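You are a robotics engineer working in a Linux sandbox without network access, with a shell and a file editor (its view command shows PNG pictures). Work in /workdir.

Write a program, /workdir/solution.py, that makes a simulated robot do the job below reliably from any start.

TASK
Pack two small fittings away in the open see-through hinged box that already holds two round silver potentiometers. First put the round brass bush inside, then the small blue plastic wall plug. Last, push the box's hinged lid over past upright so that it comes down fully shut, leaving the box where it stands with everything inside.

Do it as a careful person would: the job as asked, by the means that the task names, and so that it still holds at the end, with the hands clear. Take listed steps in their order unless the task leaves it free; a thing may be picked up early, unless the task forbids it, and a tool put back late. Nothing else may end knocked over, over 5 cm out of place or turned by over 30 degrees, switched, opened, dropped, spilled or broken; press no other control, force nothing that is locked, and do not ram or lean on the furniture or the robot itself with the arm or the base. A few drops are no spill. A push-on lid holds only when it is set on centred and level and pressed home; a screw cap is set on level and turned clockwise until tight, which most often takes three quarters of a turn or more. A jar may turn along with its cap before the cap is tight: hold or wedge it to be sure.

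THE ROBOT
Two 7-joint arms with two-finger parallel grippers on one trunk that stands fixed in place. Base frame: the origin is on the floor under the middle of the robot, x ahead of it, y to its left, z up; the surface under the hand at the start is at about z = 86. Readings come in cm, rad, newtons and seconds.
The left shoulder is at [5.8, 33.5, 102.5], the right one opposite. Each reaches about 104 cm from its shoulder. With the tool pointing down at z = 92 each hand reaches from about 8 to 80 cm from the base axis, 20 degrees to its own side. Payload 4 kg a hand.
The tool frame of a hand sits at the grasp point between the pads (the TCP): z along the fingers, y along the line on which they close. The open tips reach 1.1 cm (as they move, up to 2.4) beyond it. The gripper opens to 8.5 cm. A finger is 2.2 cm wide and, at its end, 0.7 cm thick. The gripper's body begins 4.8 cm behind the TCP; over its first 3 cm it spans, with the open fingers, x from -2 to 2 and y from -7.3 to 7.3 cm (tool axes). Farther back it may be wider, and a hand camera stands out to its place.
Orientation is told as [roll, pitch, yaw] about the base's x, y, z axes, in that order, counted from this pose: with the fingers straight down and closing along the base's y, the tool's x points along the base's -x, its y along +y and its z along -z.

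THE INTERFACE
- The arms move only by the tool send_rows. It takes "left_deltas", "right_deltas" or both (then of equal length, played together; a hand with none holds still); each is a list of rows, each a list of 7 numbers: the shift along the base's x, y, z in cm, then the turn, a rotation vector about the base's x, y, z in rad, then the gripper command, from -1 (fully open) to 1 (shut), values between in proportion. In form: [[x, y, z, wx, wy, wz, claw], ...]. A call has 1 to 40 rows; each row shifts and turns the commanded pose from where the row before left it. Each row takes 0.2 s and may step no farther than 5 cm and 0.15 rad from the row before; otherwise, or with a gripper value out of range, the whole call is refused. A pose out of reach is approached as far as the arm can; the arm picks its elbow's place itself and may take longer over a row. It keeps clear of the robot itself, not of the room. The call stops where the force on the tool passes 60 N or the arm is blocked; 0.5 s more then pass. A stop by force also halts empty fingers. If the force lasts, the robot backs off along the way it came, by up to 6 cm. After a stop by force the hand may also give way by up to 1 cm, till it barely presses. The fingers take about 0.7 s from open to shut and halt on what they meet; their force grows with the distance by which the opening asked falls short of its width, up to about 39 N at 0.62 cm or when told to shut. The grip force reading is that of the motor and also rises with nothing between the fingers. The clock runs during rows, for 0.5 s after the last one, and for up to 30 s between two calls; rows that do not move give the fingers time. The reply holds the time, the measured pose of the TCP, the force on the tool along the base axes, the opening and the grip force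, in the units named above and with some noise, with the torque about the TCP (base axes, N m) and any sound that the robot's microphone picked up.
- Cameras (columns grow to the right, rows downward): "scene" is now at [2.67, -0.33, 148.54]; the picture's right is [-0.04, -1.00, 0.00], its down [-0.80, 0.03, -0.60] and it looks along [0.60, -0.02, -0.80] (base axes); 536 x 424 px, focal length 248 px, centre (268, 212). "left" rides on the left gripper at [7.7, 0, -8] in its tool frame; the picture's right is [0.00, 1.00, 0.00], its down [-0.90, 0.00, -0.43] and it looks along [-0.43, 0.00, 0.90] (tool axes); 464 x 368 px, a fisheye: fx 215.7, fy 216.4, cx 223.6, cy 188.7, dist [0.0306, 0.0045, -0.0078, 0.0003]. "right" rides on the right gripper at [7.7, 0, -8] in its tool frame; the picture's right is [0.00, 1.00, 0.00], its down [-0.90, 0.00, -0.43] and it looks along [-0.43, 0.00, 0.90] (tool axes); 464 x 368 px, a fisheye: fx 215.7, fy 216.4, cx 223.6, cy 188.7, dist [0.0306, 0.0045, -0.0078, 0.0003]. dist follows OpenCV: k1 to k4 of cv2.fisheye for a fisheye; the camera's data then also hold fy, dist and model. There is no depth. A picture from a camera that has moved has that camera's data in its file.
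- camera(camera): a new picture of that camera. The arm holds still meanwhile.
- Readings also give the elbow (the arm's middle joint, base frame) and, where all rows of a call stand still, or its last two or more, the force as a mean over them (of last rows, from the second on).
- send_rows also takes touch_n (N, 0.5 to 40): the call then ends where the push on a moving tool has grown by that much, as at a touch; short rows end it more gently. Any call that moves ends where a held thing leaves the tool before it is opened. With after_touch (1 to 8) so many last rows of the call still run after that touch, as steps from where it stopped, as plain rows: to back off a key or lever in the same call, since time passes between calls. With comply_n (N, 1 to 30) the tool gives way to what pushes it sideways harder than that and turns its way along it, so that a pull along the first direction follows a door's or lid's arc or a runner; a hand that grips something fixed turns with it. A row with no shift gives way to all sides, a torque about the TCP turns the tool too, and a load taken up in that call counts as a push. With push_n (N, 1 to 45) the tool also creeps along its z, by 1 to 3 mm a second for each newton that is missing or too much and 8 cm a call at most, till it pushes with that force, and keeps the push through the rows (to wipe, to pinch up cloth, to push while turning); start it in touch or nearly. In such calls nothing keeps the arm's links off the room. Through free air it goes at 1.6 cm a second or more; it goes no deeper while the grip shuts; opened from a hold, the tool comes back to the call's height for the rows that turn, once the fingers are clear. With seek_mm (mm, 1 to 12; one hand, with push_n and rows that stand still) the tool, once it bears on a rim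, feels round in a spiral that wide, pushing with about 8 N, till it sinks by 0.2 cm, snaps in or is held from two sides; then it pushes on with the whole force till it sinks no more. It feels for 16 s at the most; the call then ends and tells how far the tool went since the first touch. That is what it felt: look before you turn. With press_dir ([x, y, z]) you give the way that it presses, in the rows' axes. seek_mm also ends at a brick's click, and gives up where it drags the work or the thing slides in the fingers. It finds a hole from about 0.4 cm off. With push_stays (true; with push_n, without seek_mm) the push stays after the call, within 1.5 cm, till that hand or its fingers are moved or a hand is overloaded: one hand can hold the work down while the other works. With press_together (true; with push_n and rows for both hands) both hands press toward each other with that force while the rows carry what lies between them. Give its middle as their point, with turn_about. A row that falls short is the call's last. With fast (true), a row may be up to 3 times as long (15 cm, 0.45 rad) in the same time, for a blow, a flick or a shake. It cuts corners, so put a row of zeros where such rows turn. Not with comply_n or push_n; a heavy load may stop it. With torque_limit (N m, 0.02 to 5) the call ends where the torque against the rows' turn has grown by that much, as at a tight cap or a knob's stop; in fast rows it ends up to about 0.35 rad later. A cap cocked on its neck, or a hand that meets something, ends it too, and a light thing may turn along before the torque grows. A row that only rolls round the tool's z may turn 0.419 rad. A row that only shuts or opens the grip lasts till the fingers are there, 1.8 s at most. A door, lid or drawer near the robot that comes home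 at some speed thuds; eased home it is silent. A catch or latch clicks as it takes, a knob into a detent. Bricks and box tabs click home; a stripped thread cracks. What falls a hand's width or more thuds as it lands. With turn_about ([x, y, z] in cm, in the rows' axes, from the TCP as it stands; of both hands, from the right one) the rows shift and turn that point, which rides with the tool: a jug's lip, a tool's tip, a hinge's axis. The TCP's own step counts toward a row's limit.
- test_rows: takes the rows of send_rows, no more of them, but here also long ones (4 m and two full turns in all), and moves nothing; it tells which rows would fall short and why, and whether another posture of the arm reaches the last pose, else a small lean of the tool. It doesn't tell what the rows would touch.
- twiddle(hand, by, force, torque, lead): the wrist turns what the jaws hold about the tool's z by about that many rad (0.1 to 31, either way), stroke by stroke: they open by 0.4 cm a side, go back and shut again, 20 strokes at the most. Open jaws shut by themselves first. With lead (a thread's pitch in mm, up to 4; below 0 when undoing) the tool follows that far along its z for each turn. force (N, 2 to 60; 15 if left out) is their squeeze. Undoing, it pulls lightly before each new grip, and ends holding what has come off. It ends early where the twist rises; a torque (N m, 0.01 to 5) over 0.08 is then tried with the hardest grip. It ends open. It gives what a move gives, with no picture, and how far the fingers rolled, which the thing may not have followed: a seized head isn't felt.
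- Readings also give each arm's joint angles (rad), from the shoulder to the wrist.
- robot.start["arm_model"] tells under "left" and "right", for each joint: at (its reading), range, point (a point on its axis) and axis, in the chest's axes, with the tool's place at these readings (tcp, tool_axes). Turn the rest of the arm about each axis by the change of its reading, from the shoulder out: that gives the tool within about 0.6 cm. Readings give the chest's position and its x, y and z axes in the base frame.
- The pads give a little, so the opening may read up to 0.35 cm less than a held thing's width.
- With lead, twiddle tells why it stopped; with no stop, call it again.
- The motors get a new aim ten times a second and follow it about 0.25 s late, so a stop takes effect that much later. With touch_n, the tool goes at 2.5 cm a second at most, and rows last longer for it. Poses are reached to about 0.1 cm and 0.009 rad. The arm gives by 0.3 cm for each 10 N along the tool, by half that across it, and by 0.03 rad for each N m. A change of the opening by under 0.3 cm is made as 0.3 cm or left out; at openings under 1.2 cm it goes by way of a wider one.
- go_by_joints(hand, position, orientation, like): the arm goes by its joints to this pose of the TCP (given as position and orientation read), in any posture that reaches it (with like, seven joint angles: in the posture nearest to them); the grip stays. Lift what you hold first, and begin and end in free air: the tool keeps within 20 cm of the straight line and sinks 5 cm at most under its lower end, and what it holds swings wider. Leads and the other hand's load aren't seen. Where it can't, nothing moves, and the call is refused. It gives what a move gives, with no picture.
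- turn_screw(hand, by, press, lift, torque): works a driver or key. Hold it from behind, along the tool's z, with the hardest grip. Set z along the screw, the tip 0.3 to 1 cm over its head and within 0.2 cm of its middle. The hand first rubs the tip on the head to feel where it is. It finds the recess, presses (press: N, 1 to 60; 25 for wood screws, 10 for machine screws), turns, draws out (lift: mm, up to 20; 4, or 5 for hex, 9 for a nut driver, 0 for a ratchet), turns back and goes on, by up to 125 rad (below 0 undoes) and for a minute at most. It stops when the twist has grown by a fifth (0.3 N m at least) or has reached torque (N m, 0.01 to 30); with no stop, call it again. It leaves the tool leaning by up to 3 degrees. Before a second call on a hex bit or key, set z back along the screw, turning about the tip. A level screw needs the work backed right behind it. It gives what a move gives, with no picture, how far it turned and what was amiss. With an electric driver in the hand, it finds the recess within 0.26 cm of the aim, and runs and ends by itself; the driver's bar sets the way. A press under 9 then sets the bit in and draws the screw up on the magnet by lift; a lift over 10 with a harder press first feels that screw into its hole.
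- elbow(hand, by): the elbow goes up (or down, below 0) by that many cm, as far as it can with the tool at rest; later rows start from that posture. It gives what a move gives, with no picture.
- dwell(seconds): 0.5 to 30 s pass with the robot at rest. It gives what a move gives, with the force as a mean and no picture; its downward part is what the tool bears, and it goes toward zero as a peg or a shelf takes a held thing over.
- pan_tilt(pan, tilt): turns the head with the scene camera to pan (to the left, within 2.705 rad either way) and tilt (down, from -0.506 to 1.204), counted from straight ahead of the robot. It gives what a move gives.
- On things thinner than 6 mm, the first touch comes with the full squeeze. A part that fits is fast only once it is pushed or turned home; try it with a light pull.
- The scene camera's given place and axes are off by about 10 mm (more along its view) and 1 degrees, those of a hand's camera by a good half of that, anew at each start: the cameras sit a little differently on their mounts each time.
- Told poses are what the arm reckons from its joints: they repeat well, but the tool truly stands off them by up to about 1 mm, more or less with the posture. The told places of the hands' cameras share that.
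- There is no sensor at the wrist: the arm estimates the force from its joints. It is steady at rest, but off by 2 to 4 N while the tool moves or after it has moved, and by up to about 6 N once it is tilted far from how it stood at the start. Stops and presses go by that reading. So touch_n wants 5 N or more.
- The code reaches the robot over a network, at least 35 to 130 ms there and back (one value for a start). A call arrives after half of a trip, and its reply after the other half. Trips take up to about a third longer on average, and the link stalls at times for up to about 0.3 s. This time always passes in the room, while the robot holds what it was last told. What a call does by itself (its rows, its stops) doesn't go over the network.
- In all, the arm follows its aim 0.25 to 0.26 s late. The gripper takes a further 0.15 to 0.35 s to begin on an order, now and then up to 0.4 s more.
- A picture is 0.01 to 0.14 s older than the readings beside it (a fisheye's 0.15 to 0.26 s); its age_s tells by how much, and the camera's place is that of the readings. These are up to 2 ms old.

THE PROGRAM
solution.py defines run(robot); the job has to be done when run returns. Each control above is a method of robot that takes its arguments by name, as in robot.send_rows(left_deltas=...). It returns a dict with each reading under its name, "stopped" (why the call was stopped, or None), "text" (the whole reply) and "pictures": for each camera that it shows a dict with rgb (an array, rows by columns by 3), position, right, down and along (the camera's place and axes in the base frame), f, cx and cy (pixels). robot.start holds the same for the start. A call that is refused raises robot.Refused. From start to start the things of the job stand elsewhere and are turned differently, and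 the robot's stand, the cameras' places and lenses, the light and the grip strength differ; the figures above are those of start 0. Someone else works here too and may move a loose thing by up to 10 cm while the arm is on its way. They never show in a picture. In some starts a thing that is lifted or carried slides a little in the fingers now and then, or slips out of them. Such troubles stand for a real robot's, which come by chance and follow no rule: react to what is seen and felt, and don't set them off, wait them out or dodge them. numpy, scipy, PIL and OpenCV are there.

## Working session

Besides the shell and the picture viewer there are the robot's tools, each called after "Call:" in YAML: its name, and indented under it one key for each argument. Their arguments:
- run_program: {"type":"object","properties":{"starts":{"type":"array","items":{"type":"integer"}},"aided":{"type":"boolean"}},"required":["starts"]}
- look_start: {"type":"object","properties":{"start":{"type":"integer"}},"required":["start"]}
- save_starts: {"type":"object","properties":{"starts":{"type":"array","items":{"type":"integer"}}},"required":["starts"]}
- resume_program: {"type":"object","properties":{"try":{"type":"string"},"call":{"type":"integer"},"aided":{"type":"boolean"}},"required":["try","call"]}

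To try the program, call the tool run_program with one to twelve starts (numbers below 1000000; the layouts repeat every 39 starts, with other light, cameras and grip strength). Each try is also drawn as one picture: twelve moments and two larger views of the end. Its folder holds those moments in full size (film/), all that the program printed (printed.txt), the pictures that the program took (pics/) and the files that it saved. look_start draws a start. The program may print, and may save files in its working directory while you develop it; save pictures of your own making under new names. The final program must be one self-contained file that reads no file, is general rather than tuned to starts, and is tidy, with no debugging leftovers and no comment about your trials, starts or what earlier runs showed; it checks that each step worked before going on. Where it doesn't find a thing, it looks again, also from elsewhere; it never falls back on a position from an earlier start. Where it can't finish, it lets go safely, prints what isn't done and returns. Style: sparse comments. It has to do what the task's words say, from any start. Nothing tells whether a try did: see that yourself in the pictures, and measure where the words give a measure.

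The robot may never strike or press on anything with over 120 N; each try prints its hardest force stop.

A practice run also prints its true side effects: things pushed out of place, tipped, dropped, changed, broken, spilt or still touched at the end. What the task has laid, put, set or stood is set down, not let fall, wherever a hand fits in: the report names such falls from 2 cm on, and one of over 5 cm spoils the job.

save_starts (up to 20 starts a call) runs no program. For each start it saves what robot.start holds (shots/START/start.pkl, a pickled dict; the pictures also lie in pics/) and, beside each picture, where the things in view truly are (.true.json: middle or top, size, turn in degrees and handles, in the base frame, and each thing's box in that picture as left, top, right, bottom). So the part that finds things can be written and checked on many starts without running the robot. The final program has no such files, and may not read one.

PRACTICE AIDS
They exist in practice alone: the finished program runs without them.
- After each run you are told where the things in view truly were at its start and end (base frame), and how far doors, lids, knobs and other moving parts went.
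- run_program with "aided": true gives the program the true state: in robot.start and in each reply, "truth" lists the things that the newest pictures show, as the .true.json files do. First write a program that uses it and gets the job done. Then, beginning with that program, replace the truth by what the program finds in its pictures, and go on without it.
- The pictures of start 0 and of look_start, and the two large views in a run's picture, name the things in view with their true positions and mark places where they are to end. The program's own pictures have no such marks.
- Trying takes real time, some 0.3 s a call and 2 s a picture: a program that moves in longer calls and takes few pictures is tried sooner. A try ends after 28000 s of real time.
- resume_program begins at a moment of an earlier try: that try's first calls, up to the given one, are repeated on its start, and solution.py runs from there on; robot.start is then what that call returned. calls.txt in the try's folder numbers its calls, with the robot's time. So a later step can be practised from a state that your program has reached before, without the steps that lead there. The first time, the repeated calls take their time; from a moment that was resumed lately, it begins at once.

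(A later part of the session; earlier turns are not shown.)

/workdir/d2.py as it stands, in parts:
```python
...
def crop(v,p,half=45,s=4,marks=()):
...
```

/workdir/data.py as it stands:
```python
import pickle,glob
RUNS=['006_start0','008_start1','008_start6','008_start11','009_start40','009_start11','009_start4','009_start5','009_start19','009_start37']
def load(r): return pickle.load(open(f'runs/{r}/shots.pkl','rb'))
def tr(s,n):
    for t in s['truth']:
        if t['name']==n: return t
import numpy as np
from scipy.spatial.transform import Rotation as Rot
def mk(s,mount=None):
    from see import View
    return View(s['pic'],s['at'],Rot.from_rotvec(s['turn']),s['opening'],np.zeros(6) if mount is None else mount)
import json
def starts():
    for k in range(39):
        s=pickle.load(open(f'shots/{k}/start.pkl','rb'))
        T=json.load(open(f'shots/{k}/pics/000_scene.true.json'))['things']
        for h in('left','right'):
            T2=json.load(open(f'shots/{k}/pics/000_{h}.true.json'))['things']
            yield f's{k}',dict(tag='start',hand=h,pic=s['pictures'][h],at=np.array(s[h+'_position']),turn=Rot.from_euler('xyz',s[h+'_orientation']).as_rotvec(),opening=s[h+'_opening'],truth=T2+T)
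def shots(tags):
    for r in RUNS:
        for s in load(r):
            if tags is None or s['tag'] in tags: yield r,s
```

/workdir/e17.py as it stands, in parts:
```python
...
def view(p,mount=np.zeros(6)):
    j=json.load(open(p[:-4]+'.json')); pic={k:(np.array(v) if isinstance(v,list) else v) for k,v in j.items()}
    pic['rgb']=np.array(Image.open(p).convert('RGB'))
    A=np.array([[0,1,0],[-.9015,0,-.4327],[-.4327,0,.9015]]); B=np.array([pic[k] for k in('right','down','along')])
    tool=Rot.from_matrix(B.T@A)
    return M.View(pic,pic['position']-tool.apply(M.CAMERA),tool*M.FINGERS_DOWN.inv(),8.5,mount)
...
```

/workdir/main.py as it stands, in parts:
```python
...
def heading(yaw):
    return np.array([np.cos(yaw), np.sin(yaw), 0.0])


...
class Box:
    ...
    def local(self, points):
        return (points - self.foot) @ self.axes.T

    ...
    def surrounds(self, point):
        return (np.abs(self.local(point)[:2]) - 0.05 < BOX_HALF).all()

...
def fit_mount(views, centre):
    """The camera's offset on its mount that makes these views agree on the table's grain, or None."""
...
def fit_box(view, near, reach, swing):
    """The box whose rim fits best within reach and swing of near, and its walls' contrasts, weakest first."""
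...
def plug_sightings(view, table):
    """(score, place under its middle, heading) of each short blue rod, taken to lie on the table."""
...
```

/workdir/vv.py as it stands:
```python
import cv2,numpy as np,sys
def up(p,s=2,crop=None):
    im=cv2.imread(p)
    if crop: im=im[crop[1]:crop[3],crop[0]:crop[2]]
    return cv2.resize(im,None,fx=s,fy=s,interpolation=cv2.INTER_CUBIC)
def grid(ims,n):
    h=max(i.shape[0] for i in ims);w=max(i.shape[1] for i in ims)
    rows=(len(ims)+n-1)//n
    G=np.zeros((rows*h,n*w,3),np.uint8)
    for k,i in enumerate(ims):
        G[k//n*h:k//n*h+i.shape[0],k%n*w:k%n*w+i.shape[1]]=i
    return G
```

```bash
cd /workdir && sed -n 330,939p solution.py | head -c 29000
```

```text
def bush_sightings(view, table, on_edge=()):
    """(score, place under its middle, axis from flange to barrel) of each round brass thing on the table."""
    plan = Plan(view, table + 0.9)
    blob = brass_blobs(plan)
    _, green, blue = cv2.split(cv2.GaussianBlur(view.tone, (0, 0), 0.5))
    pale = np.minimum(blue / green, 1) * np.sqrt(np.minimum(blue, 1))
    found = []
    for at in plan.peaks(blob, 0.25, 3)[:4]:
        fits = []
        for axis in [UP, -UP, *map(heading, on_edge)]:
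            guess = view.on_level(view.pixels(plan.points[at][None]), table + bush_middle(axis)[2])[0]
            edges, middle = fit_bush(view, pale, guess, axis)
            fits.append((edges * min(blob[at] / 0.6, 1), middle - bush_middle(axis), axis))
        found.append(max(fits, key=lambda fit: fit[0] + 0.02 * fit[2][2] + 0.05 * abs(fit[2][2])))
    return found


def fit_bush(view, pale, middle, axis):
    """Slides the bush's outline onto the edges between pale and brass."""
    circle = np.array([heading(a)[:2] for a in np.radians(np.arange(0, 360, 7.5))]) @ np.linalg.svd([axis])[2][1:]
    shape = np.concatenate([r * circle + k * axis for r, k in BUSH_RINGS])
    for reach, step, width in ((0.8, 0.1, 1.5), (0.1, 0.02, 1.1)):
        edge = cv2.convexHull(view.pixels(middle + shape).astype(np.float32))[:, 0]
        out = edge - edge.mean(0)
        out *= width / np.linalg.norm(out, axis=1, keepdims=True)
        places = lattice(middle, reach, step).reshape(-1, 1, 3)
        at = edge + view.pixels(places) - view.pixels(middle)
        outside, inside = lookup(pale, at + out), lookup(pale, at - out)
        score = (np.tanh(2.5 * (outside - inside) / (np.median(outside) + 0.3)) * lookup(view.clear, at)).mean(1)
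        middle = places[score.argmax(), 0]
    return score.max(), middle


def plug_sightings(view, table):
    """(score, place under its middle, heading) of each short blue rod, taken to lie on the table."""
    plan = Plan(view, table + PLUG_THICK / 2)
    blueness = np.clip((plan.blue - plan.red) / (plan.blue + plan.red) / 0.25, 0, 1)
    blueness *= plan.seen & (plan.blue > 0.3)
    x, y = plan.STEP * np.mgrid[-30:31, -30:31]
    angles, ridges = np.arange(0, np.pi, np.pi / 18), []
    for a in angles:
        along, across = np.abs(x * np.cos(a) + y * np.sin(a)), np.abs(y * np.cos(a) - x * np.sin(a))
        rod = (along < 2.1) & (across < 0.23)
        flanks = (along < 2.1) & (np.abs(across - 0.9) < 0.3)
        ends = (np.abs(along - 3.7) < 0.6) & (across < 0.3)
        ridges.append(cv2.filter2D(blueness, -1, rod / rod.sum() - 1.5 * flanks / flanks.sum() - ends / ends.sum()))
    score = np.max(ridges, 0) * np.minimum(plan.ring(plan.bare, 1.5, 5) / 0.5, 1)
    found = []
    for at in plan.peaks(score, 0.2, 3)[:4]:
        middle, yaw = fit_plug(view, plan.points[at], angles[np.argmax([ridge[at] for ridge in ridges])])
        found.append((score[at], middle - PLUG_THICK / 2 * UP, yaw))
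    return found


def fit_plug(view, middle, yaw):
    """Middle and heading of the blue streak round a guess."""
    for _ in range(2):
        grid = lattice(middle, 3.0, 0.04, yaw)[:, 55:-55]
        tone = view.sample(view.tone, grid)
        blueness = (tone[..., 2] - tone[..., 0]) * view.shows(grid)
        blueness -= np.median(blueness)
        weight = np.maximum(blueness - 0.4 * np.percentile(blueness.max(1), 70), 0)
        rows = np.flatnonzero(weight.sum(1) > 0.15 * np.percentile(weight.sum(1), 70))
        if len(rows) < 10:
            break
        spine = (weight[rows, :, None] * grid[rows]).sum(1) / weight[rows].sum(1)[:, None]
        middle = spine.mean(0)
        way = np.linalg.svd(spine - middle, full_matrices=False)[2][0]
        yaw = np.arctan2(way[1], way[0])
    return middle, yaw


def best(sightings, least, near=None, within=np.inf):
    good = [s for s in sightings if s[0] >= least and (near is None or flat_gap(s[1], near) < within)]
    return max(good, key=lambda s: s[0], default=None)


def bush_in_space(views, table):
    """(score, foot, axis) wherever the lines of sight to a bush from two views meet."""
    lines = [[(score, axis, view.origin, foot + bush_middle(axis) - view.origin)
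              for score, foot, axis in bush_sightings(view, table, np.radians(range(0, 360, 15)))] for view in views]
    found = []
    for first, second in itertools.combinations(lines, 2):
        for (s, one, a, da), (t, other, b, db) in itertools.product(first, second):
            i, j = np.linalg.lstsq(np.c_[da, -db], b - a, rcond=None)[0]
            p, q = a + i * da, b + j * db
            if np.linalg.norm(p - q) < 0.6 and 0 < p[2] - table < 6:
                axis = one if s > t else other
                found.append((np.sqrt(max(s * t, 0)), (p + q) / 2 - bush_middle(axis), axis))
    return found


# ---------------------------------------------------------------- moving

class Arm:
    def __init__(self, robot, name):
        self.robot, self.name = robot, name
        self.side = 1 if name == 'left' else -1
        self.shoulder = np.array([5.8, 33.5 * self.side, 102.5])
        self.width, self.mount, self.parked = WIDE, None, False
        self.read(robot.start)
        self.aim, self.aim_turn = self.tcp, self.turn

    def read(self, reply):
        self.tcp = np.array(reply[self.name + '_position'])
        self.turn = Rot.from_euler('xyz', reply[self.name + '_orientation'])
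        self.opening = float(np.clip(reply[self.name + '_opening'], 0, WIDE))
        self.joints = np.array(reply[self.name + '_joint angles'])
        self.stopped = bool(reply['stopped'])

    @property
    def tip(self):
        return self.tcp - tip_len(self.opening) * self.turn.apply(UP)

    @property
    def holding(self):
        return self.width == 0 and self.opening > 0.2

    def tcp_for(self, tip, turn):
        return tip + tip_len(self.width or self.opening) * turn.apply(UP)

    def span(self, tip, turn):
        return np.linalg.norm(tip + TIP_TO_WRIST * turn.apply(UP) - self.shoulder)

    def lean_for(self, tip, toward, least=0.0):
        """The least lean that brings this place into reach."""
        for lean in np.arange(least, 0.8, 0.02):
            if self.span(tip, posture(0, lean, toward)) < WRIST_REACH:
                break
        return lean

    def wrist_yaw(self, yaw):
        """This yaw or its opposite, whichever the wrist can turn to."""
        return self.side * ((self.side * yaw + 0.35) % np.pi - 0.35)

    def send(self, poses, **options):
        """Runs through poses of the TCP and tells whether the last one was reached."""
        rows, grip = [], float(np.clip(1 - 2 * self.width / WIDE, -1, 1))
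        for tcp, turn in poses:
            rows.append([*(tcp - self.aim).tolist(), *(turn * self.aim_turn.inv()).as_rotvec().tolist(), grip])
            self.aim, self.aim_turn = tcp, turn
        self.parked = False
        self.read(self.robot.send_rows(**{self.name + '_deltas': rows}, **options))
        twist = (self.turn * self.aim_turn.inv()).magnitude()
        reached = not self.stopped and np.linalg.norm(self.tcp - self.aim) < 0.3 and twist < 0.05
        if not reached:
            self.aim, self.aim_turn = self.tcp, self.turn
        return reached

    def move(self, tip, turn=None, step=3.0):
        turn = self.aim_turn if turn is None else turn
        shift, swing = self.tcp_for(tip, turn) - self.aim, (turn * self.aim_turn.inv()).as_rotvec()
        n = int(np.clip(np.ceil(np.pi / 2 * max(np.linalg.norm(shift) / step, np.linalg.norm(swing) / 0.145)), 1, 39))
        eased = (1 - np.cos(np.pi * np.arange(1, n + 1) / n)) / 2
        return self.send([(self.aim + k * shift, Rot.from_rotvec(k * swing) * self.aim_turn) for k in [*eased, 1]])

    def feel(self, tips, step):
        """Goes slowly through these places of the tips and tells whether something was touched on the way."""
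        path = [self.aim]
        for tip in tips:
            goal = self.tcp_for(tip, self.aim_turn)
            path += list(np.linspace(path[-1], goal, int(np.linalg.norm(goal - path[-1]) / step) + 2)[1:])
        for k in range(1, len(path), 39):
            poses = [(tcp, self.aim_turn) for tcp in path[k:k + 39]]
            if not self.send(poses + poses[-1:], touch_n=6.5):
                break
        return self.stopped

    def grip(self, width):
        self.width = width
        self.send([(self.aim, self.aim_turn)])

    def rise(self, z):
        if self.tip[2] < z - 0.5:
            self.move(np.array([*self.tip[:2], z]), step=2)

    def camera_pose(self, place, yaw, least_lean):
        for lean in np.arange(least_lean, 0.8, 0.02):
            turn = posture(yaw, lean)
            tip = place + (turn * FINGERS_DOWN).apply(tip_len(WIDE) * UP - CAMERA)
            if self.span(tip, turn) < WRIST_REACH:
                break
        return tip, turn

    def lookout(self, spot):
        return self.camera_pose(np.array(spot) * [1, self.side, 1], 0.1 * self.side, 0.3)

    def park(self):
        if not self.parked:
            self.width = WIDE
            self.parked = self.move(*self.lookout(PARKED))

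    def twisted(self):
        return np.abs(self.joints - EASY_JOINTS).max() > 1.3

    def untwist(self):
        """Leaves a posture in which the joints would soon meet their limits."""
        for x, y, z in ((46, 22, 112), (42, 30, 116), (48, 14, 118)):
            if self.twisted():
                try:
                    self.read(self.robot.go_by_joints(hand=self.name, position=[x, y * self.side, z],
                                                      orientation=[0, 0, 0], like=EASY_JOINTS))
                except self.robot.Refused:
                    continue
                self.aim, self.aim_turn = self.tcp, self.turn

    def look(self):
        pic = self.robot.camera(camera=self.name)['pictures'][self.name]
        return View(pic, self.tcp, self.turn, self.opening, np.zeros(6) if self.mount is None else self.mount)


# ---------------------------------------------------------------- the job

class Job:
    def __init__(self, robot):
        self.robot = robot
        self.arms = [Arm(robot, 'left'), Arm(robot, 'right')]
        self.table = TABLE_ABOUT
        self.box = self.bush = self.plug = self.bare_spot = None
        self.flange_up = self.lid_shut = False
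        self.attempt = 0

    def work(self):
        for arm in sorted(self.arms, key=Arm.twisted):
            arm.untwist()
            arm.park()
        self.find_box()
        self.pack()
        self.shut_lid()

    def left_to_do(self):
        steps = {'the bush is not in the box': self.inside(self.bush),
                 'the wall plug is not in the box': self.inside(self.plug), 'the lid is not shut': self.lid_shut}
        return [step for step, done in steps.items() if not done]

    def inside(self, sighting):
        return bool(sighting) and self.box.surrounds(sighting[1])

    def on_table(self, point):
        return np.array([*point[:2], self.table])

    def use(self, arm):
        if arm is not self.arm:
            self.arm.rise(self.table + SAFE_HEIGHT)
            self.arm.park()
            self.arm = arm

    def hand_for(self, sighting):
        """The hand that has the least far to reach, both to the box and to this thing if there is one."""
        poses = [(self.box.foot, posture(0, 0.15))] + ([(sighting[1], posture(0))] if sighting else [])
        return min(self.arms, key=lambda arm: max(arm.span(*pose) for pose in poses) - 1.5 * (arm is self.arm))

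    def travel(self, tip, turn, width):
        """Goes to a pose, over the top of the open lid unless it is close by."""
        arm, safe = self.arm, self.table + SAFE_HEIGHT
        if flat_gap(arm.tip, tip) > 1.5 or (turn * arm.turn.inv()).magnitude() > 0.2:
            arm.rise(safe)
            arm.width = width
            if tip[2] < safe and not arm.move(np.array([*tip[:2], safe]), turn):
                return False
        arm.width = width
        return arm.move(tip, turn)

    def lookouts(self):
        """Views of the bench from one place after another."""
        for spot, arm in itertools.product(LOOKOUTS, self.arms):
            self.use(arm)
            self.travel(*arm.lookout(spot), WIDE)
            yield arm.look()

    def find_box(self):
        views, sightings = [], []
        for view in self.lookouts():
            views.append(view)
            sightings.append(box_sightings(view, self.table))
            votes = [(sum((best(others, 0, place, 4) or [0])[0] for others in sightings), place)
                     for score, place in itertools.chain(*sightings) if score > 0.65]
            if len(views) >= 2 and best(votes, 0.85):
                break
        else:
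            raise Trouble('the box was not found')
        self.box = Box(best(votes, 0)[1], 0.0)
        self.bush = best([s for view in views for s in bush_sightings(view, self.table)], 0.6)
        self.use(self.hand_for(self.bush))
        self.feel_table(min(views, key=lambda view: flat_gap(view.origin, self.box.foot)))
        top = self.inspect()
        turned = Box(self.box.foot, self.box.yaw + np.pi)
        if lid_tint(top, turned) - lid_tint(top, self.box) > 0.018:
            self.box = turned

    def feel_table(self, view):
        """Touches a bare spot in front of the box to learn the table's height."""
        plan, arm = Plan(view, self.table), self.arm
        spots = plan.points[plan.ring(plan.bare & (plan.blue > 0.6), 0, 5) > 0.97]
        spots = spots[np.linalg.norm(spots - self.box.foot, axis=1) > 12]
        if not len(spots):
            raise Trouble('no bare spot on the table')
        spot = spots[np.linalg.norm(spots - self.box.foot + 12 * heading(0), axis=1).argmin()]
        self.travel(spot + 2 * UP, posture(0), 0)
        heights = []
        for _ in range(4):
            if arm.feel([spot - 3 * UP], 0.2):
                heights.append(arm.tip[2])
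            arm.move(arm.tip + 0.6 * UP)
            if len(heights) > 1 and abs(heights[-1] - heights[-2]) < 0.15:
                self.table = np.mean(heights[-2:])
                self.box, self.bare_spot = Box(self.on_table(self.box.foot), self.box.yaw), self.on_table(spot)
                return
        raise Trouble('the table could not be felt')

    def inspect(self):
        """Looks at the box from both sides and from above, and notes where it and the fittings are."""
        arm, centre = self.arm, self.box.foot
        for attempt in range(4):
            views = []
            for x, y, z, yaw, lean in ((-13, -8, 21, 0, 0.3), (-14, 8, 25, 0.15, 0.12), (0, 0, 21.5, np.pi / 2, 0)):
                place = centre + [x, y * arm.side, z + attempt]
                self.travel(*arm.camera_pose(place, yaw * arm.side, lean), WIDE)
                views.append(arm.look())
            if arm.mount is None:
                arm.mount = fit_mount(views, centre - 6 * heading(0))
            box, walls = fit_box(views[2], Box(centre, self.box.yaw), 11, np.pi / 2)
            if arm.mount is not None and walls[0] > 0.4 - 0.07 * attempt and flat_gap(box.foot, centre) < 2.6:
                break
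            seen = best([s for view in views[:2] for s in box_sightings(view, self.table)], 0.65)
            centre = box.foot if walls[1] > 0.4 else seen[1] if seen else centre
        else:
            raise Trouble('the box could not be made out')
        self.box = box
        self.bush = self.likeliest(bush_in_space(views, self.table), self.bush)
        sightings = [plug_sightings(view, self.table) for view in views]
        self.plug = self.likeliest(itertools.chain(*sightings), self.plug)
        if self.plug:
            self.plug = best(sightings[2], 0.25, self.plug[1], 3) or self.plug
        return views[2]

    def likeliest(self, sightings, before):
        """Things in the box show less clearly; one that was known to be in it and shows nowhere is still there."""
        seen = best([s for s in sightings if s[0] > 0.4 or self.inside(s)], 0.33, self.box.foot, 45)
        return seen or (before if self.inside(before) else None)

    def search(self, finder):
        for view in self.lookouts():
            seen = best(finder(view, self.table), 0.5, self.box.foot, 45)
            if seen:
                return seen
        return None

    def pack(self):
        for self.attempt in range(ATTEMPTS):
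            next_thing = self.stow_plug() if self.inside(self.bush) else self.stow_bush()
            self.use(self.hand_for(next_thing))
            self.inspect()
            if self.inside(self.bush) and self.inside(self.plug):
                return
        raise Trouble('the fittings could not be packed')

    def home_in(self, sighting, finder, grasp, height, width):
        """Hovers ever closer over a fitting until it is seen to stay put; gives its place and the hand's turn."""
        for level in (SAFE_HEIGHT, height, height, height, height):
            place = self.on_table(sighting[1])
            turn = grasp(place, *sighting[2:])
            if turn is None or not self.travel(place + level * UP, turn, WIDE if level > height else width):
                return None
            found = finder(self.arm.look(), self.table)
            seen = best(found, 0.45, place, 14) or best(found, 0.3, place, 2)
            if seen is None and level > height:
                continue
            if seen is None or self.inside(seen):
                return None
            sighting = seen
            if level == height and flat_gap(seen[1], place) < 0.3:
                turn = grasp(*seen[1:])
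                return None if turn is None else (seen[1], turn)
        return None

    def carry(self, place, height, turn, end):
        """Takes the held fitting round to the box's front and over the rim to end. Tells whether it got there
        and the box is seen under it; if only the box is amiss, the fitting is put back."""
        arm, box = self.arm, self.box
        lift = (arm.tip[2] - self.table + 2.2) * UP
        way = [(self.on_table(arm.tip) + lift, arm.aim_turn), (box.round_front(place) + lift, arm.aim_turn),
               (box.point(-6.5, 0, height), turn), (box.point(end, 0, height), turn)]
        for k, pose in enumerate(way):
            if not arm.move(*pose, step=2) or not arm.holding:
                break
        else:
            seen, walls = fit_box(arm.look(), box, 1.5, 0.2)
            if walls[1:].sum() > 1.1:
                if flat_gap(seen.foot, box.foot) > 0.35:
                    self.box = seen
                return True
        for pose in way[k::-1]:
            if arm.holding:
                arm.move(*pose, step=2)
        self.let_go()
        return False

    def let_go(self):
        """Sets down whatever the hand still holds, or gives a fallen thing time to settle."""
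        arm = self.arm
        if arm.holding:
            arm.feel([self.on_table(arm.tip)], 0.3)
        if arm.holding:
            arm.grip(arm.opening + 0.6)
        else:
            self.robot.dwell(seconds=1.5)
        arm.rise(self.table + SAFE_HEIGHT)

    def roomiest(self, tip, width, options):
        """Of these (cost, turn) the turn that reaches and best keeps the hand clear of the box, or None."""
        rooms = [(self.box.clearance(tip, turn, width), cost, turn) for cost, turn in options
                 if self.arm.span(tip + 2 * UP, turn) < WRIST_REACH]
        return (best([(min(room, 1) - cost, turn) for room, cost, turn in rooms if room > 0.15], -9) or [0, None])[1]

    def bush_lean(self):
        return self.arm.lean_for(self.box.point(-0.6, 0, 6.2), self.arm.wrist_yaw(self.box.yaw))

    def bush_grasp(self, foot, _axis):
        """The hand best leans as it will over the box, so that the bush comes down level there."""
        arm, level, options = self.arm, self.bush_lean(), []
        # Each new attempt looks from another side, in case glare hid the bush.
        liked = arm.side * (0.15 + 0.5 * (self.attempt % 5))
        for yaw in arm.side * np.arange(-0.3, 2.8, 0.15):
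            for lean in {min(arm.lean_for(foot + 4 * UP, yaw, level), 0.34), level - 0.15, level - 0.3, level + 0.15}:
                options.append((4 * abs(lean - level) + 0.3 * abs(yaw - liked), posture(yaw, lean, yaw)))
        return self.roomiest(foot + 1.25 * UP, 5, options)

    def lay_flat(self, foot, axis):
        """Takes a bush that stands on its edge to a bare spot and tips it onto its flange there."""
        arm, along = self.arm, np.arctan2(axis[1], axis[0])
        tip = self.on_table(foot) + 0.3 * axis + 0.9 * UP
        turn = self.roomiest(tip, 5, [(abs(lean - 0.3), posture(arm.wrist_yaw(along), -lean, along))
                                      for lean in (0.15, 0.3, 0.45)])
        if turn is None or not self.travel(tip + 3 * UP, turn, 5) or arm.feel([tip], 0.3):
            return
        arm.grip(0)
        tipped = Rot.from_rotvec(0.6 * np.cross(axis, UP)) * turn
        way = [(self.on_table(arm.tip), turn), (self.box.round_front(foot), turn), (self.bare_spot, tipped)]
        for place, hold in way:
            if not arm.holding or not arm.move(place + 3 * UP, hold, step=2):
                break
        self.let_go()

    def stow_bush(self):
        """One go at putting the bush in the box; gives the thing to be dealt with next."""
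        if self.bush is None:
            self.bush = self.search(bush_sightings)
            self.use(self.hand_for(self.bush))
        arm = self.arm
        if self.bush is None or arm.mount is None:
            return self.bush
        _, foot, axis = self.bush
        if not axis[2] and foot[2] > self.table - 0.4:
            self.lay_flat(foot, axis)
            return self.bush
        grasp = self.home_in(self.bush, bush_sightings, self.bush_grasp, 4, 5)
        if grasp is None:
            return self.bush
        foot, turn = grasp
        slope = turn.apply(heading(0))[2]
        # The barrel is gripped just above the flange; the tips sink a little as they close.
        above = 1.25 + FINGER_HALF * abs(slope) + tip_len(2.4) - tip_len(5)
        arm.move(foot + 3 * UP, turn)
        if arm.feel([foot + above * UP], 0.3):
            return self.bush
        seen = best(bush_sightings(arm.look(), self.table), 0.45, foot, 14)
        if seen and flat_gap(seen[1], foot) > 0.6:
            return self.bush
        arm.grip(0)
        if not 1.5 < arm.opening < 3.8:
            arm.grip(5)
            return self.bush
        self.flange_up = arm.opening > 3
        yaw, lean = arm.wrist_yaw(self.box.yaw), max(min(slope, 0.25), self.bush_lean())
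        held = arm.tip[2] - self.table + 1.5 * abs(lean - slope)
        if not self.carry(foot, held + RIM + 0.7, posture(yaw, lean, yaw), -0.6):
            return self.bush
        # It goes to the front wall between the potentiometers, which leaves room behind it for the plug.
        for u in (-0.6, -0.2, -0.9):
            arm.move(self.box.point(u, 0, held + RIM + 0.7))
            way = [(0, RIM - 0.7), (0.4, 1.8), (0.4, -0.4)]
            arm.feel([self.box.point(u - forward, 0, held + h) for forward, h in way], 0.3)
            if not arm.holding:
                break
            # Round the wide flange the fingers come to rest on the potentiometers.
            if arm.tip[2] - self.table - held < FLOOR + (1.1 if self.flange_up else 0.6):
                self.bush = (1, arm.tip - held * UP, UP)
                break
        self.release(arm.opening + 0.5)
        return self.plug

    def release(self, width):
        """Opens a little and draws the fingers out of the box along their length."""
        arm = self.arm
        if arm.holding:
            arm.grip(width)
        arm.move(arm.tip + 6 * arm.turn.apply(UP), step=1.5)

    def plug_grasp(self, place, yaw):
        """If the hand has to lean, then rather along the plug than across it."""
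        yaw = self.arm.wrist_yaw(yaw)
        leans = [complex(along, across) for along in 0.08 * np.arange(-3, 4) for across in 0.04 * np.arange(-3, 4)]
        return self.roomiest(place, 2, [(4 * abs(lean.real) + 10 * abs(lean.imag),
                                         posture(yaw, abs(lean), yaw + np.angle(lean))) for lean in leans])

    def sweep_clear(self, place, yaw):
        """Pushes a plug that lies too close to the box's front along that wall and past its corner."""
        arm, box = self.arm, self.box
        u, v, _ = box.local(place)
        if u > -BOX_HALF[0] or box.clearance(place, posture(arm.wrist_yaw(yaw)), 2) > 0.5:
            return
        way = np.copysign(1, v)
        start, end = (box.point(min(u, -BOX_HALF[0] - 1.45), k * way, 0) for k in (abs(v) - 3.8, BOX_HALF[1] + 2))
        turn = posture(arm.wrist_yaw(box.yaw), max(arm.lean_for(p + 2 * UP, box.yaw) for p in (start, end)), box.yaw)
        if self.travel(start + 1.2 * UP, turn, 0) and arm.feel([start - 0.6 * UP], 0.15):
            arm.move(arm.tip + 0.1 * UP)
            arm.move(arm.tip + end - start, step=0.6)
            arm.move(arm.tip - 0.5 * way * box.axes[1])

    def stow_plug(self):
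        """One go at putting the plug in the box; gives the thing to be dealt with next."""
        if self.plug is None:
            self.plug = self.search(plug_sightings)
            self.use(self.hand_for(self.plug))
        arm = self.arm
        if self.plug is None or arm.mount is None:
            return self.plug
        grasp = self.home_in(self.plug, plug_sightings, self.plug_grasp, 3, 2)
        if grasp is None:
            self.sweep_clear(*self.plug[1:])
            return self.plug
        place, turn = grasp
        slope = np.linalg.norm(turn.apply(UP)[:2])
        arm.width = 1.5
        arm.move(place + (1 + slope) * UP, turn)
        if not arm.feel([place - 0.6 * UP], 0.15) or arm.tip[2] > self.table + 0.28 + 1.45 * slope:
            return self.plug
        if slope < 0.05:
            arm.move(arm.tip + 0.1 * UP)
        arm.grip(0)
        if not 0.25 < arm.opening < 0.8:
            arm.grip(2)
            return self.plug
        # The hand leans away from the open lid and reaches in behind the bush, or lays the plug on it.
        bush_at = self.box.local(self.bush[1])[0]
        u = np.clip(bush_at, -0.6, 1.2) if self.flange_up or bush_at > -0.4 else 1.5
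        lean = arm.lean_for(self.box.point(u, 0, 5), self.box.yaw, 0.3)
        turn = posture(arm.wrist_yaw(self.box.yaw + np.pi / 2), lean, self.box.yaw)
        start = u - 2.85 * np.tan(lean)
        if not self.carry(place, 4.85, turn, start):
            return self.plug
        for back in (0, 0, 0.4, -0.3):
            arm.move(self.box.point(start - back, 0, 4.85))
            arm.feel([self.box.point(u - back, 0, 2)], 0.3)
            if not arm.holding or arm.tip[2] < self.table + RIM - 0.5:
                break
        self.release(0.8)
        return None

    def shut_lid(self):
        for _ in range(3):
            top = self.push_lid()
            self.lid_shut = top is not None and abs(top - LID_TOP) < 0.18
            self.inspect()
            if self.lid_shut:
                return
        raise Trouble('the lid is not felt to lie flat on the box')

    def push_lid(self):
        """Guides the lid down with the closed fingers; gives the height at which it then bears, or None."""
        arm, box = self.arm, self.box
        lean = arm.lean_for(box.on_lid(LID_LONG, LID_OPEN) + 2.5 * (box.axes[0] + UP), box.yaw, 0.1)
        turn = posture(arm.wrist_yaw(box.yaw), lean, box.yaw)
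        up = turn.apply(UP)
        back = np.cross(box.axes[1], up)

        def tip_at(angle):
            # The fingers' side bears on the lid's edge at first, their end on its top later.
            contact = box.on_lid(LID_LONG, angle) - 1.7 * up if angle > np.pi / 2 - lean else box.on_lid(4.9, angle)
            return contact + WALL / 2 * np.array([np.sin(angle), 0, np.cos(angle)]) @ box.axes + FINGER_HALF * back

        behind = tip_at(LID_OPEN) + 1.1 * back
        ready = self.travel(box.point(0, 0, SAFE_HEIGHT + 1), turn, 0) and arm.move(behind + 4 * up)
        if not ready or arm.feel([behind], 0.4):
            return None
        if not arm.send([(arm.tcp_for(tip_at(a), turn), turn) for a in np.radians(np.arange(126, 9, -4))]):
            return None
        touched = arm.feel([tip_at(np.radians(10)) - 1.6 * UP], 0.15)
        return arm.tip[2] - FINGER_HALF * np.sin(lean) - self.table if touched else None

    def finish(self):
        if self.arm.holding:
            self.let_go()
        self.arm.rise(self.table + SAFE_HEIGHT)
        self.arm.park()


def run(robot):
    job = Job(robot)
    for stage in (job.work, job.finish):
        try:
            stage()
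        except (Trouble, robot.Refused) as why:
            print(f'Stopped: {why}.')
    left = job.left_to_do()
    print(f"Not done: {', '.join(left)}." if left else 'Done: both fittings are in the box and its lid is shut.')
```

View /workdir/runs/024_start383017/film.png

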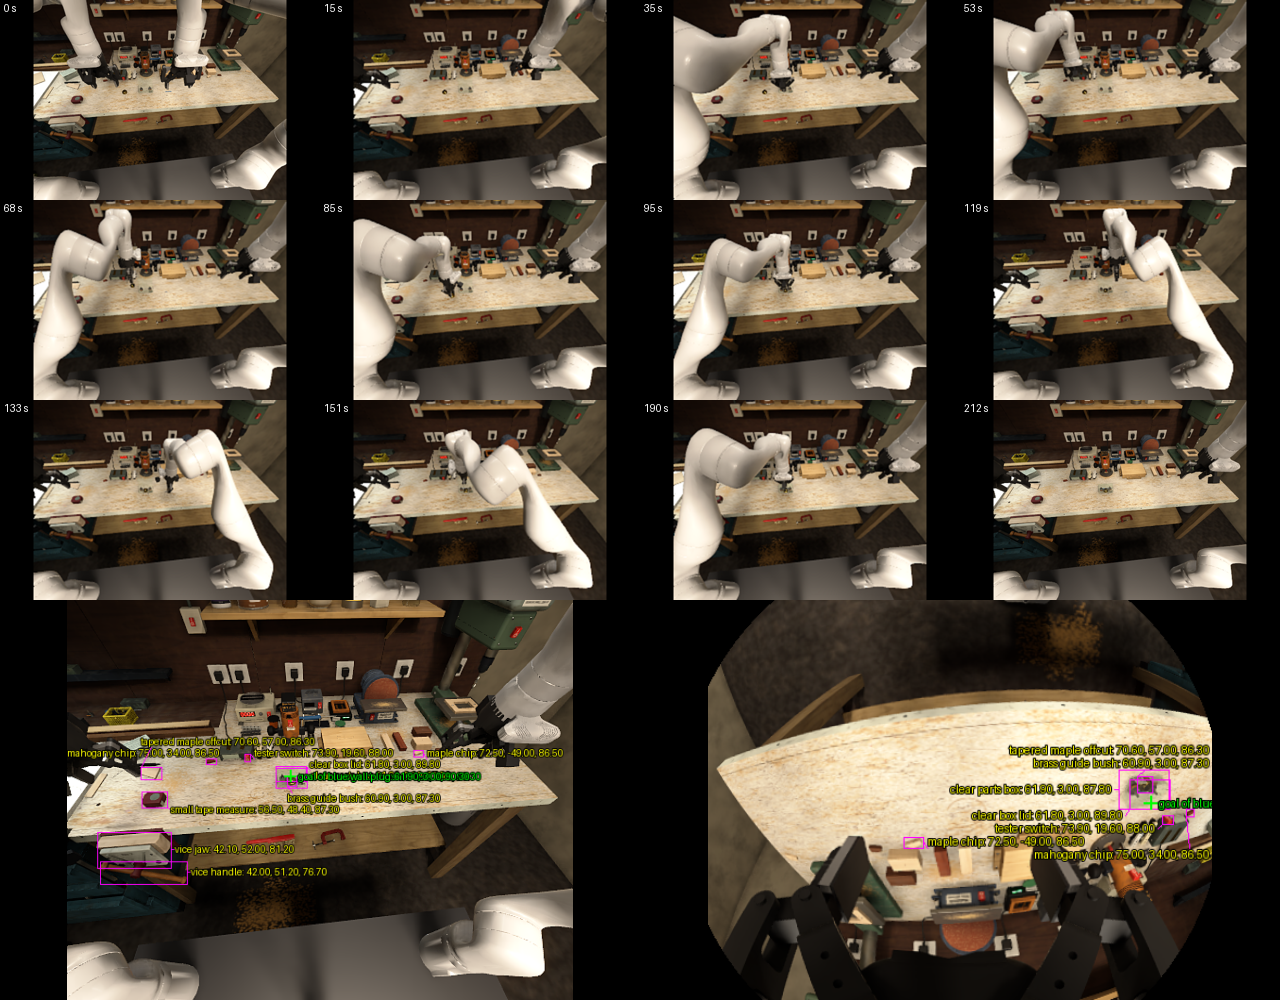

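```bash
cd /workdir && ls runs/024_start383017 runs/024_start383017/pics; cut -c1-170 runs/024_start383017/calls.txt; ls *.py; cat dbg.py; cat e17.py
```

```text
runs/024_start383017:
calls.txt
film
film.png
pics
printed.txt
solution.py

runs/024_start383017/pics:
000_left.json
000_left.png
000_right.json
000_right.png
000_scene.json
000_scene.png
005_left.json
005_left.png
009_right.json
009_right.png
022_left.json
022_left.png
025_left.json
025_left.png
027_left.json
027_left.png
030_left.json
030_left.png
032_left.json
032_left.png
036_left.json
036_left.png
038_left.json
038_left.png
041_left.json
041_left.png
044_left.json
044_left.png
046_left.json
046_left.png
050_left.json
050_left.png
057_left.json
057_left.png
069_right.json
069_right.png
071_right.json
071_right.png
074_right.json
074_right.png
077_right.json
077_right.png
079_right.json
079_right.png
090_right.json
090_right.png
100_left.json
100_left.png
102_left.json
102_left.png
104_left.json
104_left.png
114_left.json
114_left.png
116_left.json
116_left.png
119_left.json
119_left.png
1 4.2 s send_rows
2 8.0 s send_rows
3 10.2 s send_rows
4 10.3 s camera
5 12.9 s send_rows
6 15.1 s send_rows
7 15.2 s camera
8 18.0 s send_rows
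9 23.1 s send_rows
10 24.9 s send_rows
11 28.4 s send_rows
12 29.4 s send_rows
13 31.2 s send_rows
14 32.2 s send_rows
15 34.8 s send_rows
16 37.0 s send_rows
17 37.0 s camera
18 39.9 s send_rows
19 40.0 s camera
20 44.0 s send_rows
21 44.1 s camera
22 52.9 s send_rows
23 53.0 s camera
24 55.0 s send_rows
25 55.1 s camera
26 57.5 s send_rows
27 60.9 s send_rows
28 61.0 s camera
29 63.9 s send_rows
30 64.0 s camera
31 68.0 s send_rows
32 68.1 s camera
33 73.2 s send_rows
34 73.3 s camera
35 75.3 s send_rows
36 75.4 s camera
37 76.7 s send_rows
38 78.5 s send_rows
39 78.7 s camera
40 80.8 s send_rows
41 82.0 s send_rows
42 84.7 s send_rows
43 87.9 s send_rows
44 89.7 s send_rows
45 89.8 s camera
46 91.0 s send_rows
47 95.0 s send_rows
48 96.2 s send_rows
49 98.4 s send_rows
50 100.0 s send_rows
51 105.6 s send_rows
52 112.2 s send_rows
53 112.3 s camera
54 115.1 s send_rows
55 115.2 s camera
56 119.2 s send_rows
57 119.3 s camera
58 125.9 s send_rows
59 126.0 s camera
60 128.4 s send_rows
61 128.5 s camera
62 130.2 s send_rows
63 133.0 s send_rows
64 133.9 s send_rows
65 135.5 s send_rows
66 136.7 s send_rows
67 138.9 s send_rows
68 141.3 s send_rows
69 143.3 s send_rows
70 143.4 s camera
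71 144.6 s send_rows
72 147.3 s send_rows
73 148.7 s send_rows
74 150.9 s send_rows
75 152.5 s send_rows
76 158.2 s send_rows
77 164.3 s send_rows
78 164.3 s camera
79 167.2 s send_rows
80 167.3 s camera
81 171.3 s send_rows
82 171.4 s camera
83 178.4 s send_rows
84 180.4 s send_rows
85 183.5 s send_rows
86 190.1 s send_rows
87 192.7 s send_rows
88 194.9 s send_rows
89 196.7 s send_rows
90 196.8 s camera
91 199.6 s send_rows
92 199.7 s camera
93 203.7 s send_rows
94 203.8 s camera
95 211.6 s send_rows
aided1.py
aided2.py
aided3.py
c1.py
c10.py
c11.py
c12.py
c13.py
c2.py
c3.py
c4.py
c5.py
c6.py
c7.py
c8.py
c9.py
d1.py
d2.py
d3.py
data.py
dbg.py
drop.py
e1.py
e10.py
e11.py
e12.py
e13.py
e14.py
e15.py
e16.py
e17.py
e2.py
e3.py
e4.py
e5.py
e6.py
e7.py
e8.py
e8b.py
e9.py
ev.py
expl_base.py
geo.py
main.py
main_mid.py
main_v1.py
main_v2.py
main_v3.py
see.py
solution.py
summ.py
tr.py
tr2.py
vv.py


# ======== development logging (not part of the final program)
import pickle as _pk, sys as _sys, time as _time
_LOG=[]; _T=[None]
np.set_printoptions(precision=2,suppress=True,linewidth=200)
def _who():
    f=_sys._getframe(2); n=[]
    while f and len(n)<3 and f.f_code.co_name!='work':
        if f.f_code.co_name not in('_w','_send','_look'): n.append(f.f_code.co_name)
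        f=f.f_back
    return '<'.join(n)
_osend=Arm.send
def _send(self,poses,**o):
    ok=_osend(self,poses,**o)
    if not ok or self.width==0 and len(poses)==1: print('  ',_who(),self.name,'ok' if ok else 'STOP' if self.stopped else 'SHORT','goal',poses[-1][0],'tcp',self.tcp,'tip h %.2f'%(self.tip[2]-86),'open',self.opening,self._r[self.name+'_force'],(self._r['stopped'] or '')[:70],self._r['clock'],[l for l in self._r['text'].split('\n') if l.startswith('heard') or 'out of reach' in l])
    return ok
Arm.send=_send
_oread=Arm.read
def _read(self,r): self._r=r; _oread(self,r)
Arm.read=_read
def _look(self):
    r=self.robot.camera(camera=self.name); pic=r['pictures'][self.name]
    _LOG.append(dict(tag=_who(),hand=self.name,pic=pic,truth=r.get('truth'),at=self.tcp,turn=self.turn.as_rotvec(),opening=self.opening,mount=self.mount,table=_T[0].table))
    return View(pic,self.tcp,self.turn,self.opening,np.zeros(6) if self.mount is None else self.mount)
Arm.look=_look
def _fmt(x):
    if isinstance(x,Box): return f'Box{x.foot} {np.degrees(x.yaw):.1f}'
    if isinstance(x,Rot): return f'R{x.as_euler("xyz")}'
    if isinstance(x,(tuple,list)): return '('+' '.join(map(_fmt,x))+')'
    if isinstance(x,(float,np.floating)): return f'{x:.2f}'
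    return '' if isinstance(x,View) else str(x)
def _wrap(f,after=None):
    def _w(*a,**k):
        r=f(*a,**k); print(f'[{len(_LOG)}]',f.__name__,_fmt(r),after(*a) if after else ''); return r
    return _w
for _n in('fit_mount','fit_box','lid_tint','bush_in_space'): globals()[_n]=_wrap(globals()[_n])
Job.inspect=_wrap(Job.inspect,lambda j:f'{j.arm.name} {_fmt(j.box)} bush {_fmt(j.bush)} plug {_fmt(j.plug)}')
Job.feel_table=_wrap(Job.feel_table,lambda j,v:f'{j.table:.2f} {_fmt(j.box)} {_fmt(j.bush)}')
for _n in('home_in','carry','push_lid','search','stow_bush','stow_plug','lay_flat'): setattr(Job,_n,_wrap(getattr(Job,_n)))
_oinit=Job.__init__
def _init(self,robot): _T[0]=self; _oinit(self,robot)
Job.__init__=_init
_orun=run
def run(robot):
    try: _orun(robot)
    finally:
        _pk.dump(_LOG,open('shots.pkl','wb')); print('.'*2600)
from d2 import *
import json,sys,os
from PIL import Image
def view(p,mount=np.zeros(6)):
    j=json.load(open(p[:-4]+'.json')); pic={k:(np.array(v) if isinstance(v,list) else v) for k,v in j.items()}
    pic['rgb']=np.array(Image.open(p).convert('RGB'))
    A=np.array([[0,1,0],[-.9015,0,-.4327],[-.4327,0,.9015]]); B=np.array([pic[k] for k in('right','down','along')])
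    tool=Rot.from_matrix(B.T@A)
    return M.View(pic,pic['position']-tool.apply(M.CAMERA),tool*M.FINGERS_DOWN.inv(),8.5,mount)
if __name__=='__main__':
  ims=[]
  for a in sys.argv[1:]:
    r,x,y=a.split(':'); c=np.array([float(x),float(y),86.])
    P=[p for p in sorted(glob.glob(f'runs/{r}/pics/*.png')) if not os.path.basename(p).startswith('000')]
    mounts={}
    for k,p in enumerate(P):
        v=view(p); h=p.split('_')[-1][:-4]
        if k>=2 and abs(v.axes[0,0])>.9 and M.flat_gap(v.origin,c)<4 and v.origin[2]>105:
            V=[view(q) for q in P[k-2:k+1]]
            m=M.fit_mount(V,c-6*M.heading(0)) if mounts.get(h) is None else mounts[h]; mounts[h]=m
            v=view(p,np.zeros(6) if m is None else m)
            b,w=M.fit_box(v,M.Box(c,0),11,np.pi/2); print(r,os.path.basename(p),v.origin,'mount',m is not None,b.foot,round(b.yaw,2),w)
            if w[0]<.42: ims.append(crop(v,c+3*M.UP,75,2))
  if ims:
    while len(ims)%4: ims.append(ims[0]*0)
    cv2.imwrite('v/a.png',np.vstack([np.hstack(ims[i:i+4]) for i in range(0,len(ims),4)]))
```

```bash
cd /workdir && cat d2.py | head -30; cat > e18.py <<'EOF'
from e17 import *
np.set_printoptions(precision=2,suppress=True,linewidth=200)
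R='runs/024_start383017/pics/'
c=np.array([62.,3,86])
m=M.fit_mount([view(R+n+'_left.png') for n in('022','025','027')],c-6*M.heading(0)); print(m)
ims=[]
for names in (('100','102','104'),('114','116','119')):
    V=[view(R+n+'_left.png',m) for n in names]
    box,w=M.fit_box(V[2],M.Box(c,0),11,np.pi/2); print(names,box.foot,round(box.yaw,3),w)
    for n,v in zip(names,V):
        for s in M.plug_sightings(v,86.): print('  ',n,round(float(s[0]),2),s[1],box.local(s[1]),round(s[2],2),box.surrounds(s[1]))
        ims.append(crop(v,c+1.5*M.UP,60,3))
cv2.imwrite('v/b.png',np.vstack([np.hstack(ims[:3]),np.hstack(ims[3:])]))
EOF
python e18.py
```

```text
import pickle,glob,numpy as np,cv2,importlib
import main as M
from scipy.spatial.transform import Rotation as Rot
from vv import grid
np.set_printoptions(precision=2,suppress=True,linewidth=200)
def load(r): return pickle.load(open(f'runs/{r}/shots.pkl','rb'))
def tr(s,n):
    for t in s['truth'] or []:
        if t['name']==n: return t
def mounts(L):
    m={}
    for s in L:
        if s['mount'] is not None: m[s['hand']]=s['mount']
    return m
def mk(s,m): return M.View(s['pic'],s['at'],Rot.from_rotvec(s['turn']),s['opening'],m.get(s['hand'],np.zeros(6)))
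def crop(v,p,half=45,s=4,marks=()):
    c=v.pixels(np.array(p,float))
    im=cv2.cvtColor(v.pic['rgb'],cv2.COLOR_RGB2BGR)
    A=np.array([[s,0,-s*(c[0]-half)],[0,s,-s*(c[1]-half)]],float)
    o=cv2.warpAffine(im,A,(2*half*s,2*half*s),flags=cv2.INTER_CUBIC)
    for pts,col in marks:
        for q in v.pixels(np.array(pts,float)).reshape(-1,2):
            q=A@np.r_[q,1]; cv2.circle(o,(int(q[0]),int(q[1])),1,col,-1)
    return o
def bush_pts(foot):
    circle=np.array([M.heading(a) for a in np.linspace(0,2*np.pi,24,endpoint=False)])
    return foot+np.concatenate([r*circle+h*M.UP for r,h in M.BUSH_RINGS])
from data import RUNS as OLD
_OM=pickle.load(open('mounts.pkl','rb'))
def allshots(new=None,old=True):
[ 0.54 -0.15  0.01 -0.   -0.    0.  ]
('100', '102', '104') [61.85  3.1  86.  ] 0.0 [0.58 0.67 0.7  0.82]
   100 0.74 [63.63  3.61 86.  ] [1.78 0.51 0.  ] -1.56 True
   102 0.52 [63.69  2.93 86.  ] [ 1.84 -0.17  0.  ] 1.61 True
   102 0.48 [44.11 33.67 86.  ] [-17.74  30.57   0.  ] 1.71 False
   104 0.61 [63.22  2.6  86.  ] [ 1.37 -0.5   0.  ] 1.48 True
('114', '116', '119') [61.85  3.05 86.  ] 0.0 [0.66 0.72 0.74 0.8 ]
   114 0.55 [63.65  3.62 86.  ] [ 1.8   0.57 -0.  ] -1.55 True
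   116 0.65 [44.1  33.66 86.  ] [-17.75  30.61  -0.  ] 1.7 False
   116 0.38 [63.62  2.96 86.  ] [ 1.77 -0.09 -0.  ] 1.64 True
   119 0.27 [63.27  2.96 86.  ] [ 1.42 -0.09  0.  ] 1.52 True
```

```bash
cd /workdir && cat > e19.py <<'EOF'
from e17 import *
R='runs/024_start383017/pics/'
p=np.array([44.1,33.66,86.2])
ims=[crop(view(R+n+'_left.png'),p,60,3,[([p],(0,0,255))]) for n in('102','116','025')]
full=[cv2.imread(R+n+'_left.png') for n in('116','025')]
top=np.hstack(ims); bot=np.hstack(full); bot=np.pad(bot,((0,0),(0,top.shape[1]-bot.shape[1]),(0,0)))
b=cv2.imread('v/b.png')
cv2.imwrite('v/a.png',np.vstack([b[360:],top,bot]))
EOF
python e19.py
```

```text
(no output)
```

View /workdir/v/a.png

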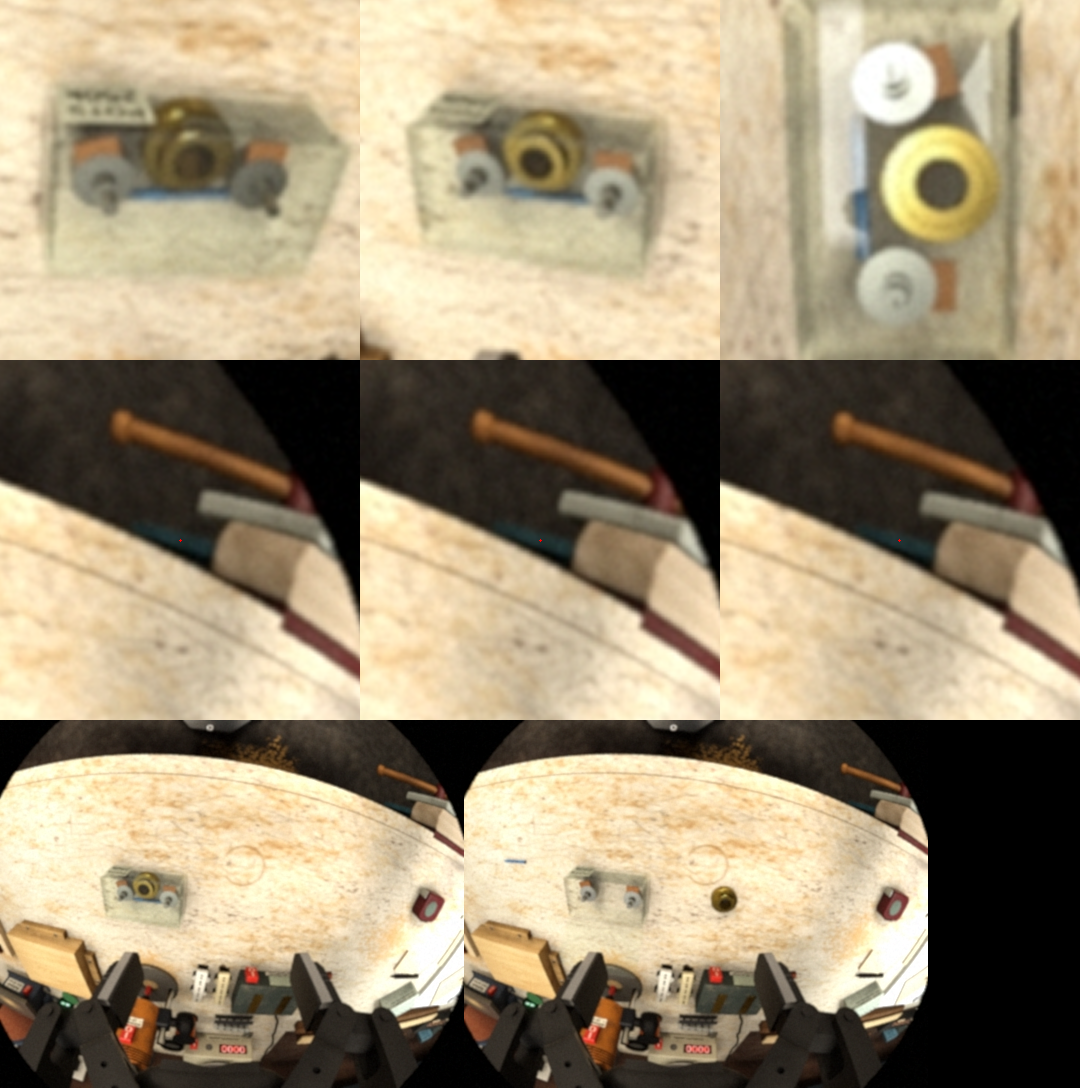

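```bash
cd /workdir && nproc && ls runs | sed 's/_start.*//' | uniq -c | tr '\n' ' '; echo; cat runs/024_start383017/printed.txt | head -5 | cut -c1-300; cat runs/024_start383017/pics/116_left.json; echo; sed -n 28,60p d2.py; cat data.py | head -30; ls shots | wc -l; ls runs/*/shots.pkl | wc -l
```

```text
2
      1 003       1 004       1 005       1 006       1 007       3 008       6 009       2 010      12 011       8 012       6 013       1 014       1 015       1 016       1 017       1 018       1 019       1 020       1 021       8 022      12 023      12 024 
Not done: the wall plug is not in the box.
{"position": [47.84, 11.16, 110.98], "right": [-0.1508, 0.9885, -0.0169], "down": [0.8341, 0.1364, 0.5343], "along": [0.5305, 0.0665, -0.8451], "f": 215.7, "cx": 223.6, "cy": 188.7, "fy": 216.4, "dist": [0.0306, 0.0045, -0.0078, 0.0003], "model": "fisheye", "age_s": 0.253}
from data import RUNS as OLD
_OM=pickle.load(open('mounts.pkl','rb'))
def allshots(new=None,old=True):
    if old:
        for r in OLD:
            if r in('008_start11','008_start1'): continue
            for k,s in enumerate(load(r)):
                yield r,k,s['tag'],s,{h:_OM[(r,h)] for h in('left','right') if (r,h) in _OM}
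    for p in sorted(glob.glob('runs/*/shots.pkl')):
        r=p.split('/')[1]
        if int(r[:3])<10 or (new and not any(r.startswith(n) for n in new)): continue
        L=load(r);m=mounts(L);n=0
        for k,s in enumerate(L):
            t=s['tag'].split('<')[0]
            if t=='inspect': t+=str(n%3); n+=1
            if t=='home_in' or t=='carry': t+=s['tag'].split('<')[1][4:]
            if s['truth']: yield r,k,t,s,m
def where(s,name):
    t=tr(s,name); b=tr(s,'clear parts box'); l=tr(s,'clear box lid')
    if t is None: return None
    if b and abs(t['centre'][0]-b['centre'][0])<3 and abs(t['centre'][1]-b['centre'][1])<5.2:
        return 'air' if t['foot_top_z'][0]>88.4 else 'lid' if l and l['now']<20 else 'in'
    return 'table' if t['foot_top_z'][0]<86.15 else 'air'
import pickle,glob
RUNS=['006_start0','008_start1','008_start6','008_start11','009_start40','009_start11','009_start4','009_start5','009_start19','009_start37']
def load(r): return pickle.load(open(f'runs/{r}/shots.pkl','rb'))
def tr(s,n):
    for t in s['truth']:
        if t['name']==n: return t
import numpy as np
from scipy.spatial.transform import Rotation as Rot
def mk(s,mount=None):
    from see import View
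    return View(s['pic'],s['at'],Rot.from_rotvec(s['turn']),s['opening'],np.zeros(6) if mount is None else mount)
import json
def starts():
    for k in range(39):
        s=pickle.load(open(f'shots/{k}/start.pkl','rb'))
        T=json.load(open(f'shots/{k}/pics/000_scene.true.json'))['things']
        for h in('left','right'):
            T2=json.load(open(f'shots/{k}/pics/000_{h}.true.json'))['things']
            yield f's{k}',dict(tag='start',hand=h,pic=s['pictures'][h],at=np.array(s[h+'_position']),turn=Rot.from_euler('xyz',s[h+'_orientation']).as_rotvec(),opening=s[h+'_opening'],truth=T2+T)
def shots(tags):
    for r in RUNS:
        for s in load(r):
            if tags is None or s['tag'] in tags: yield r,s
39
56
```

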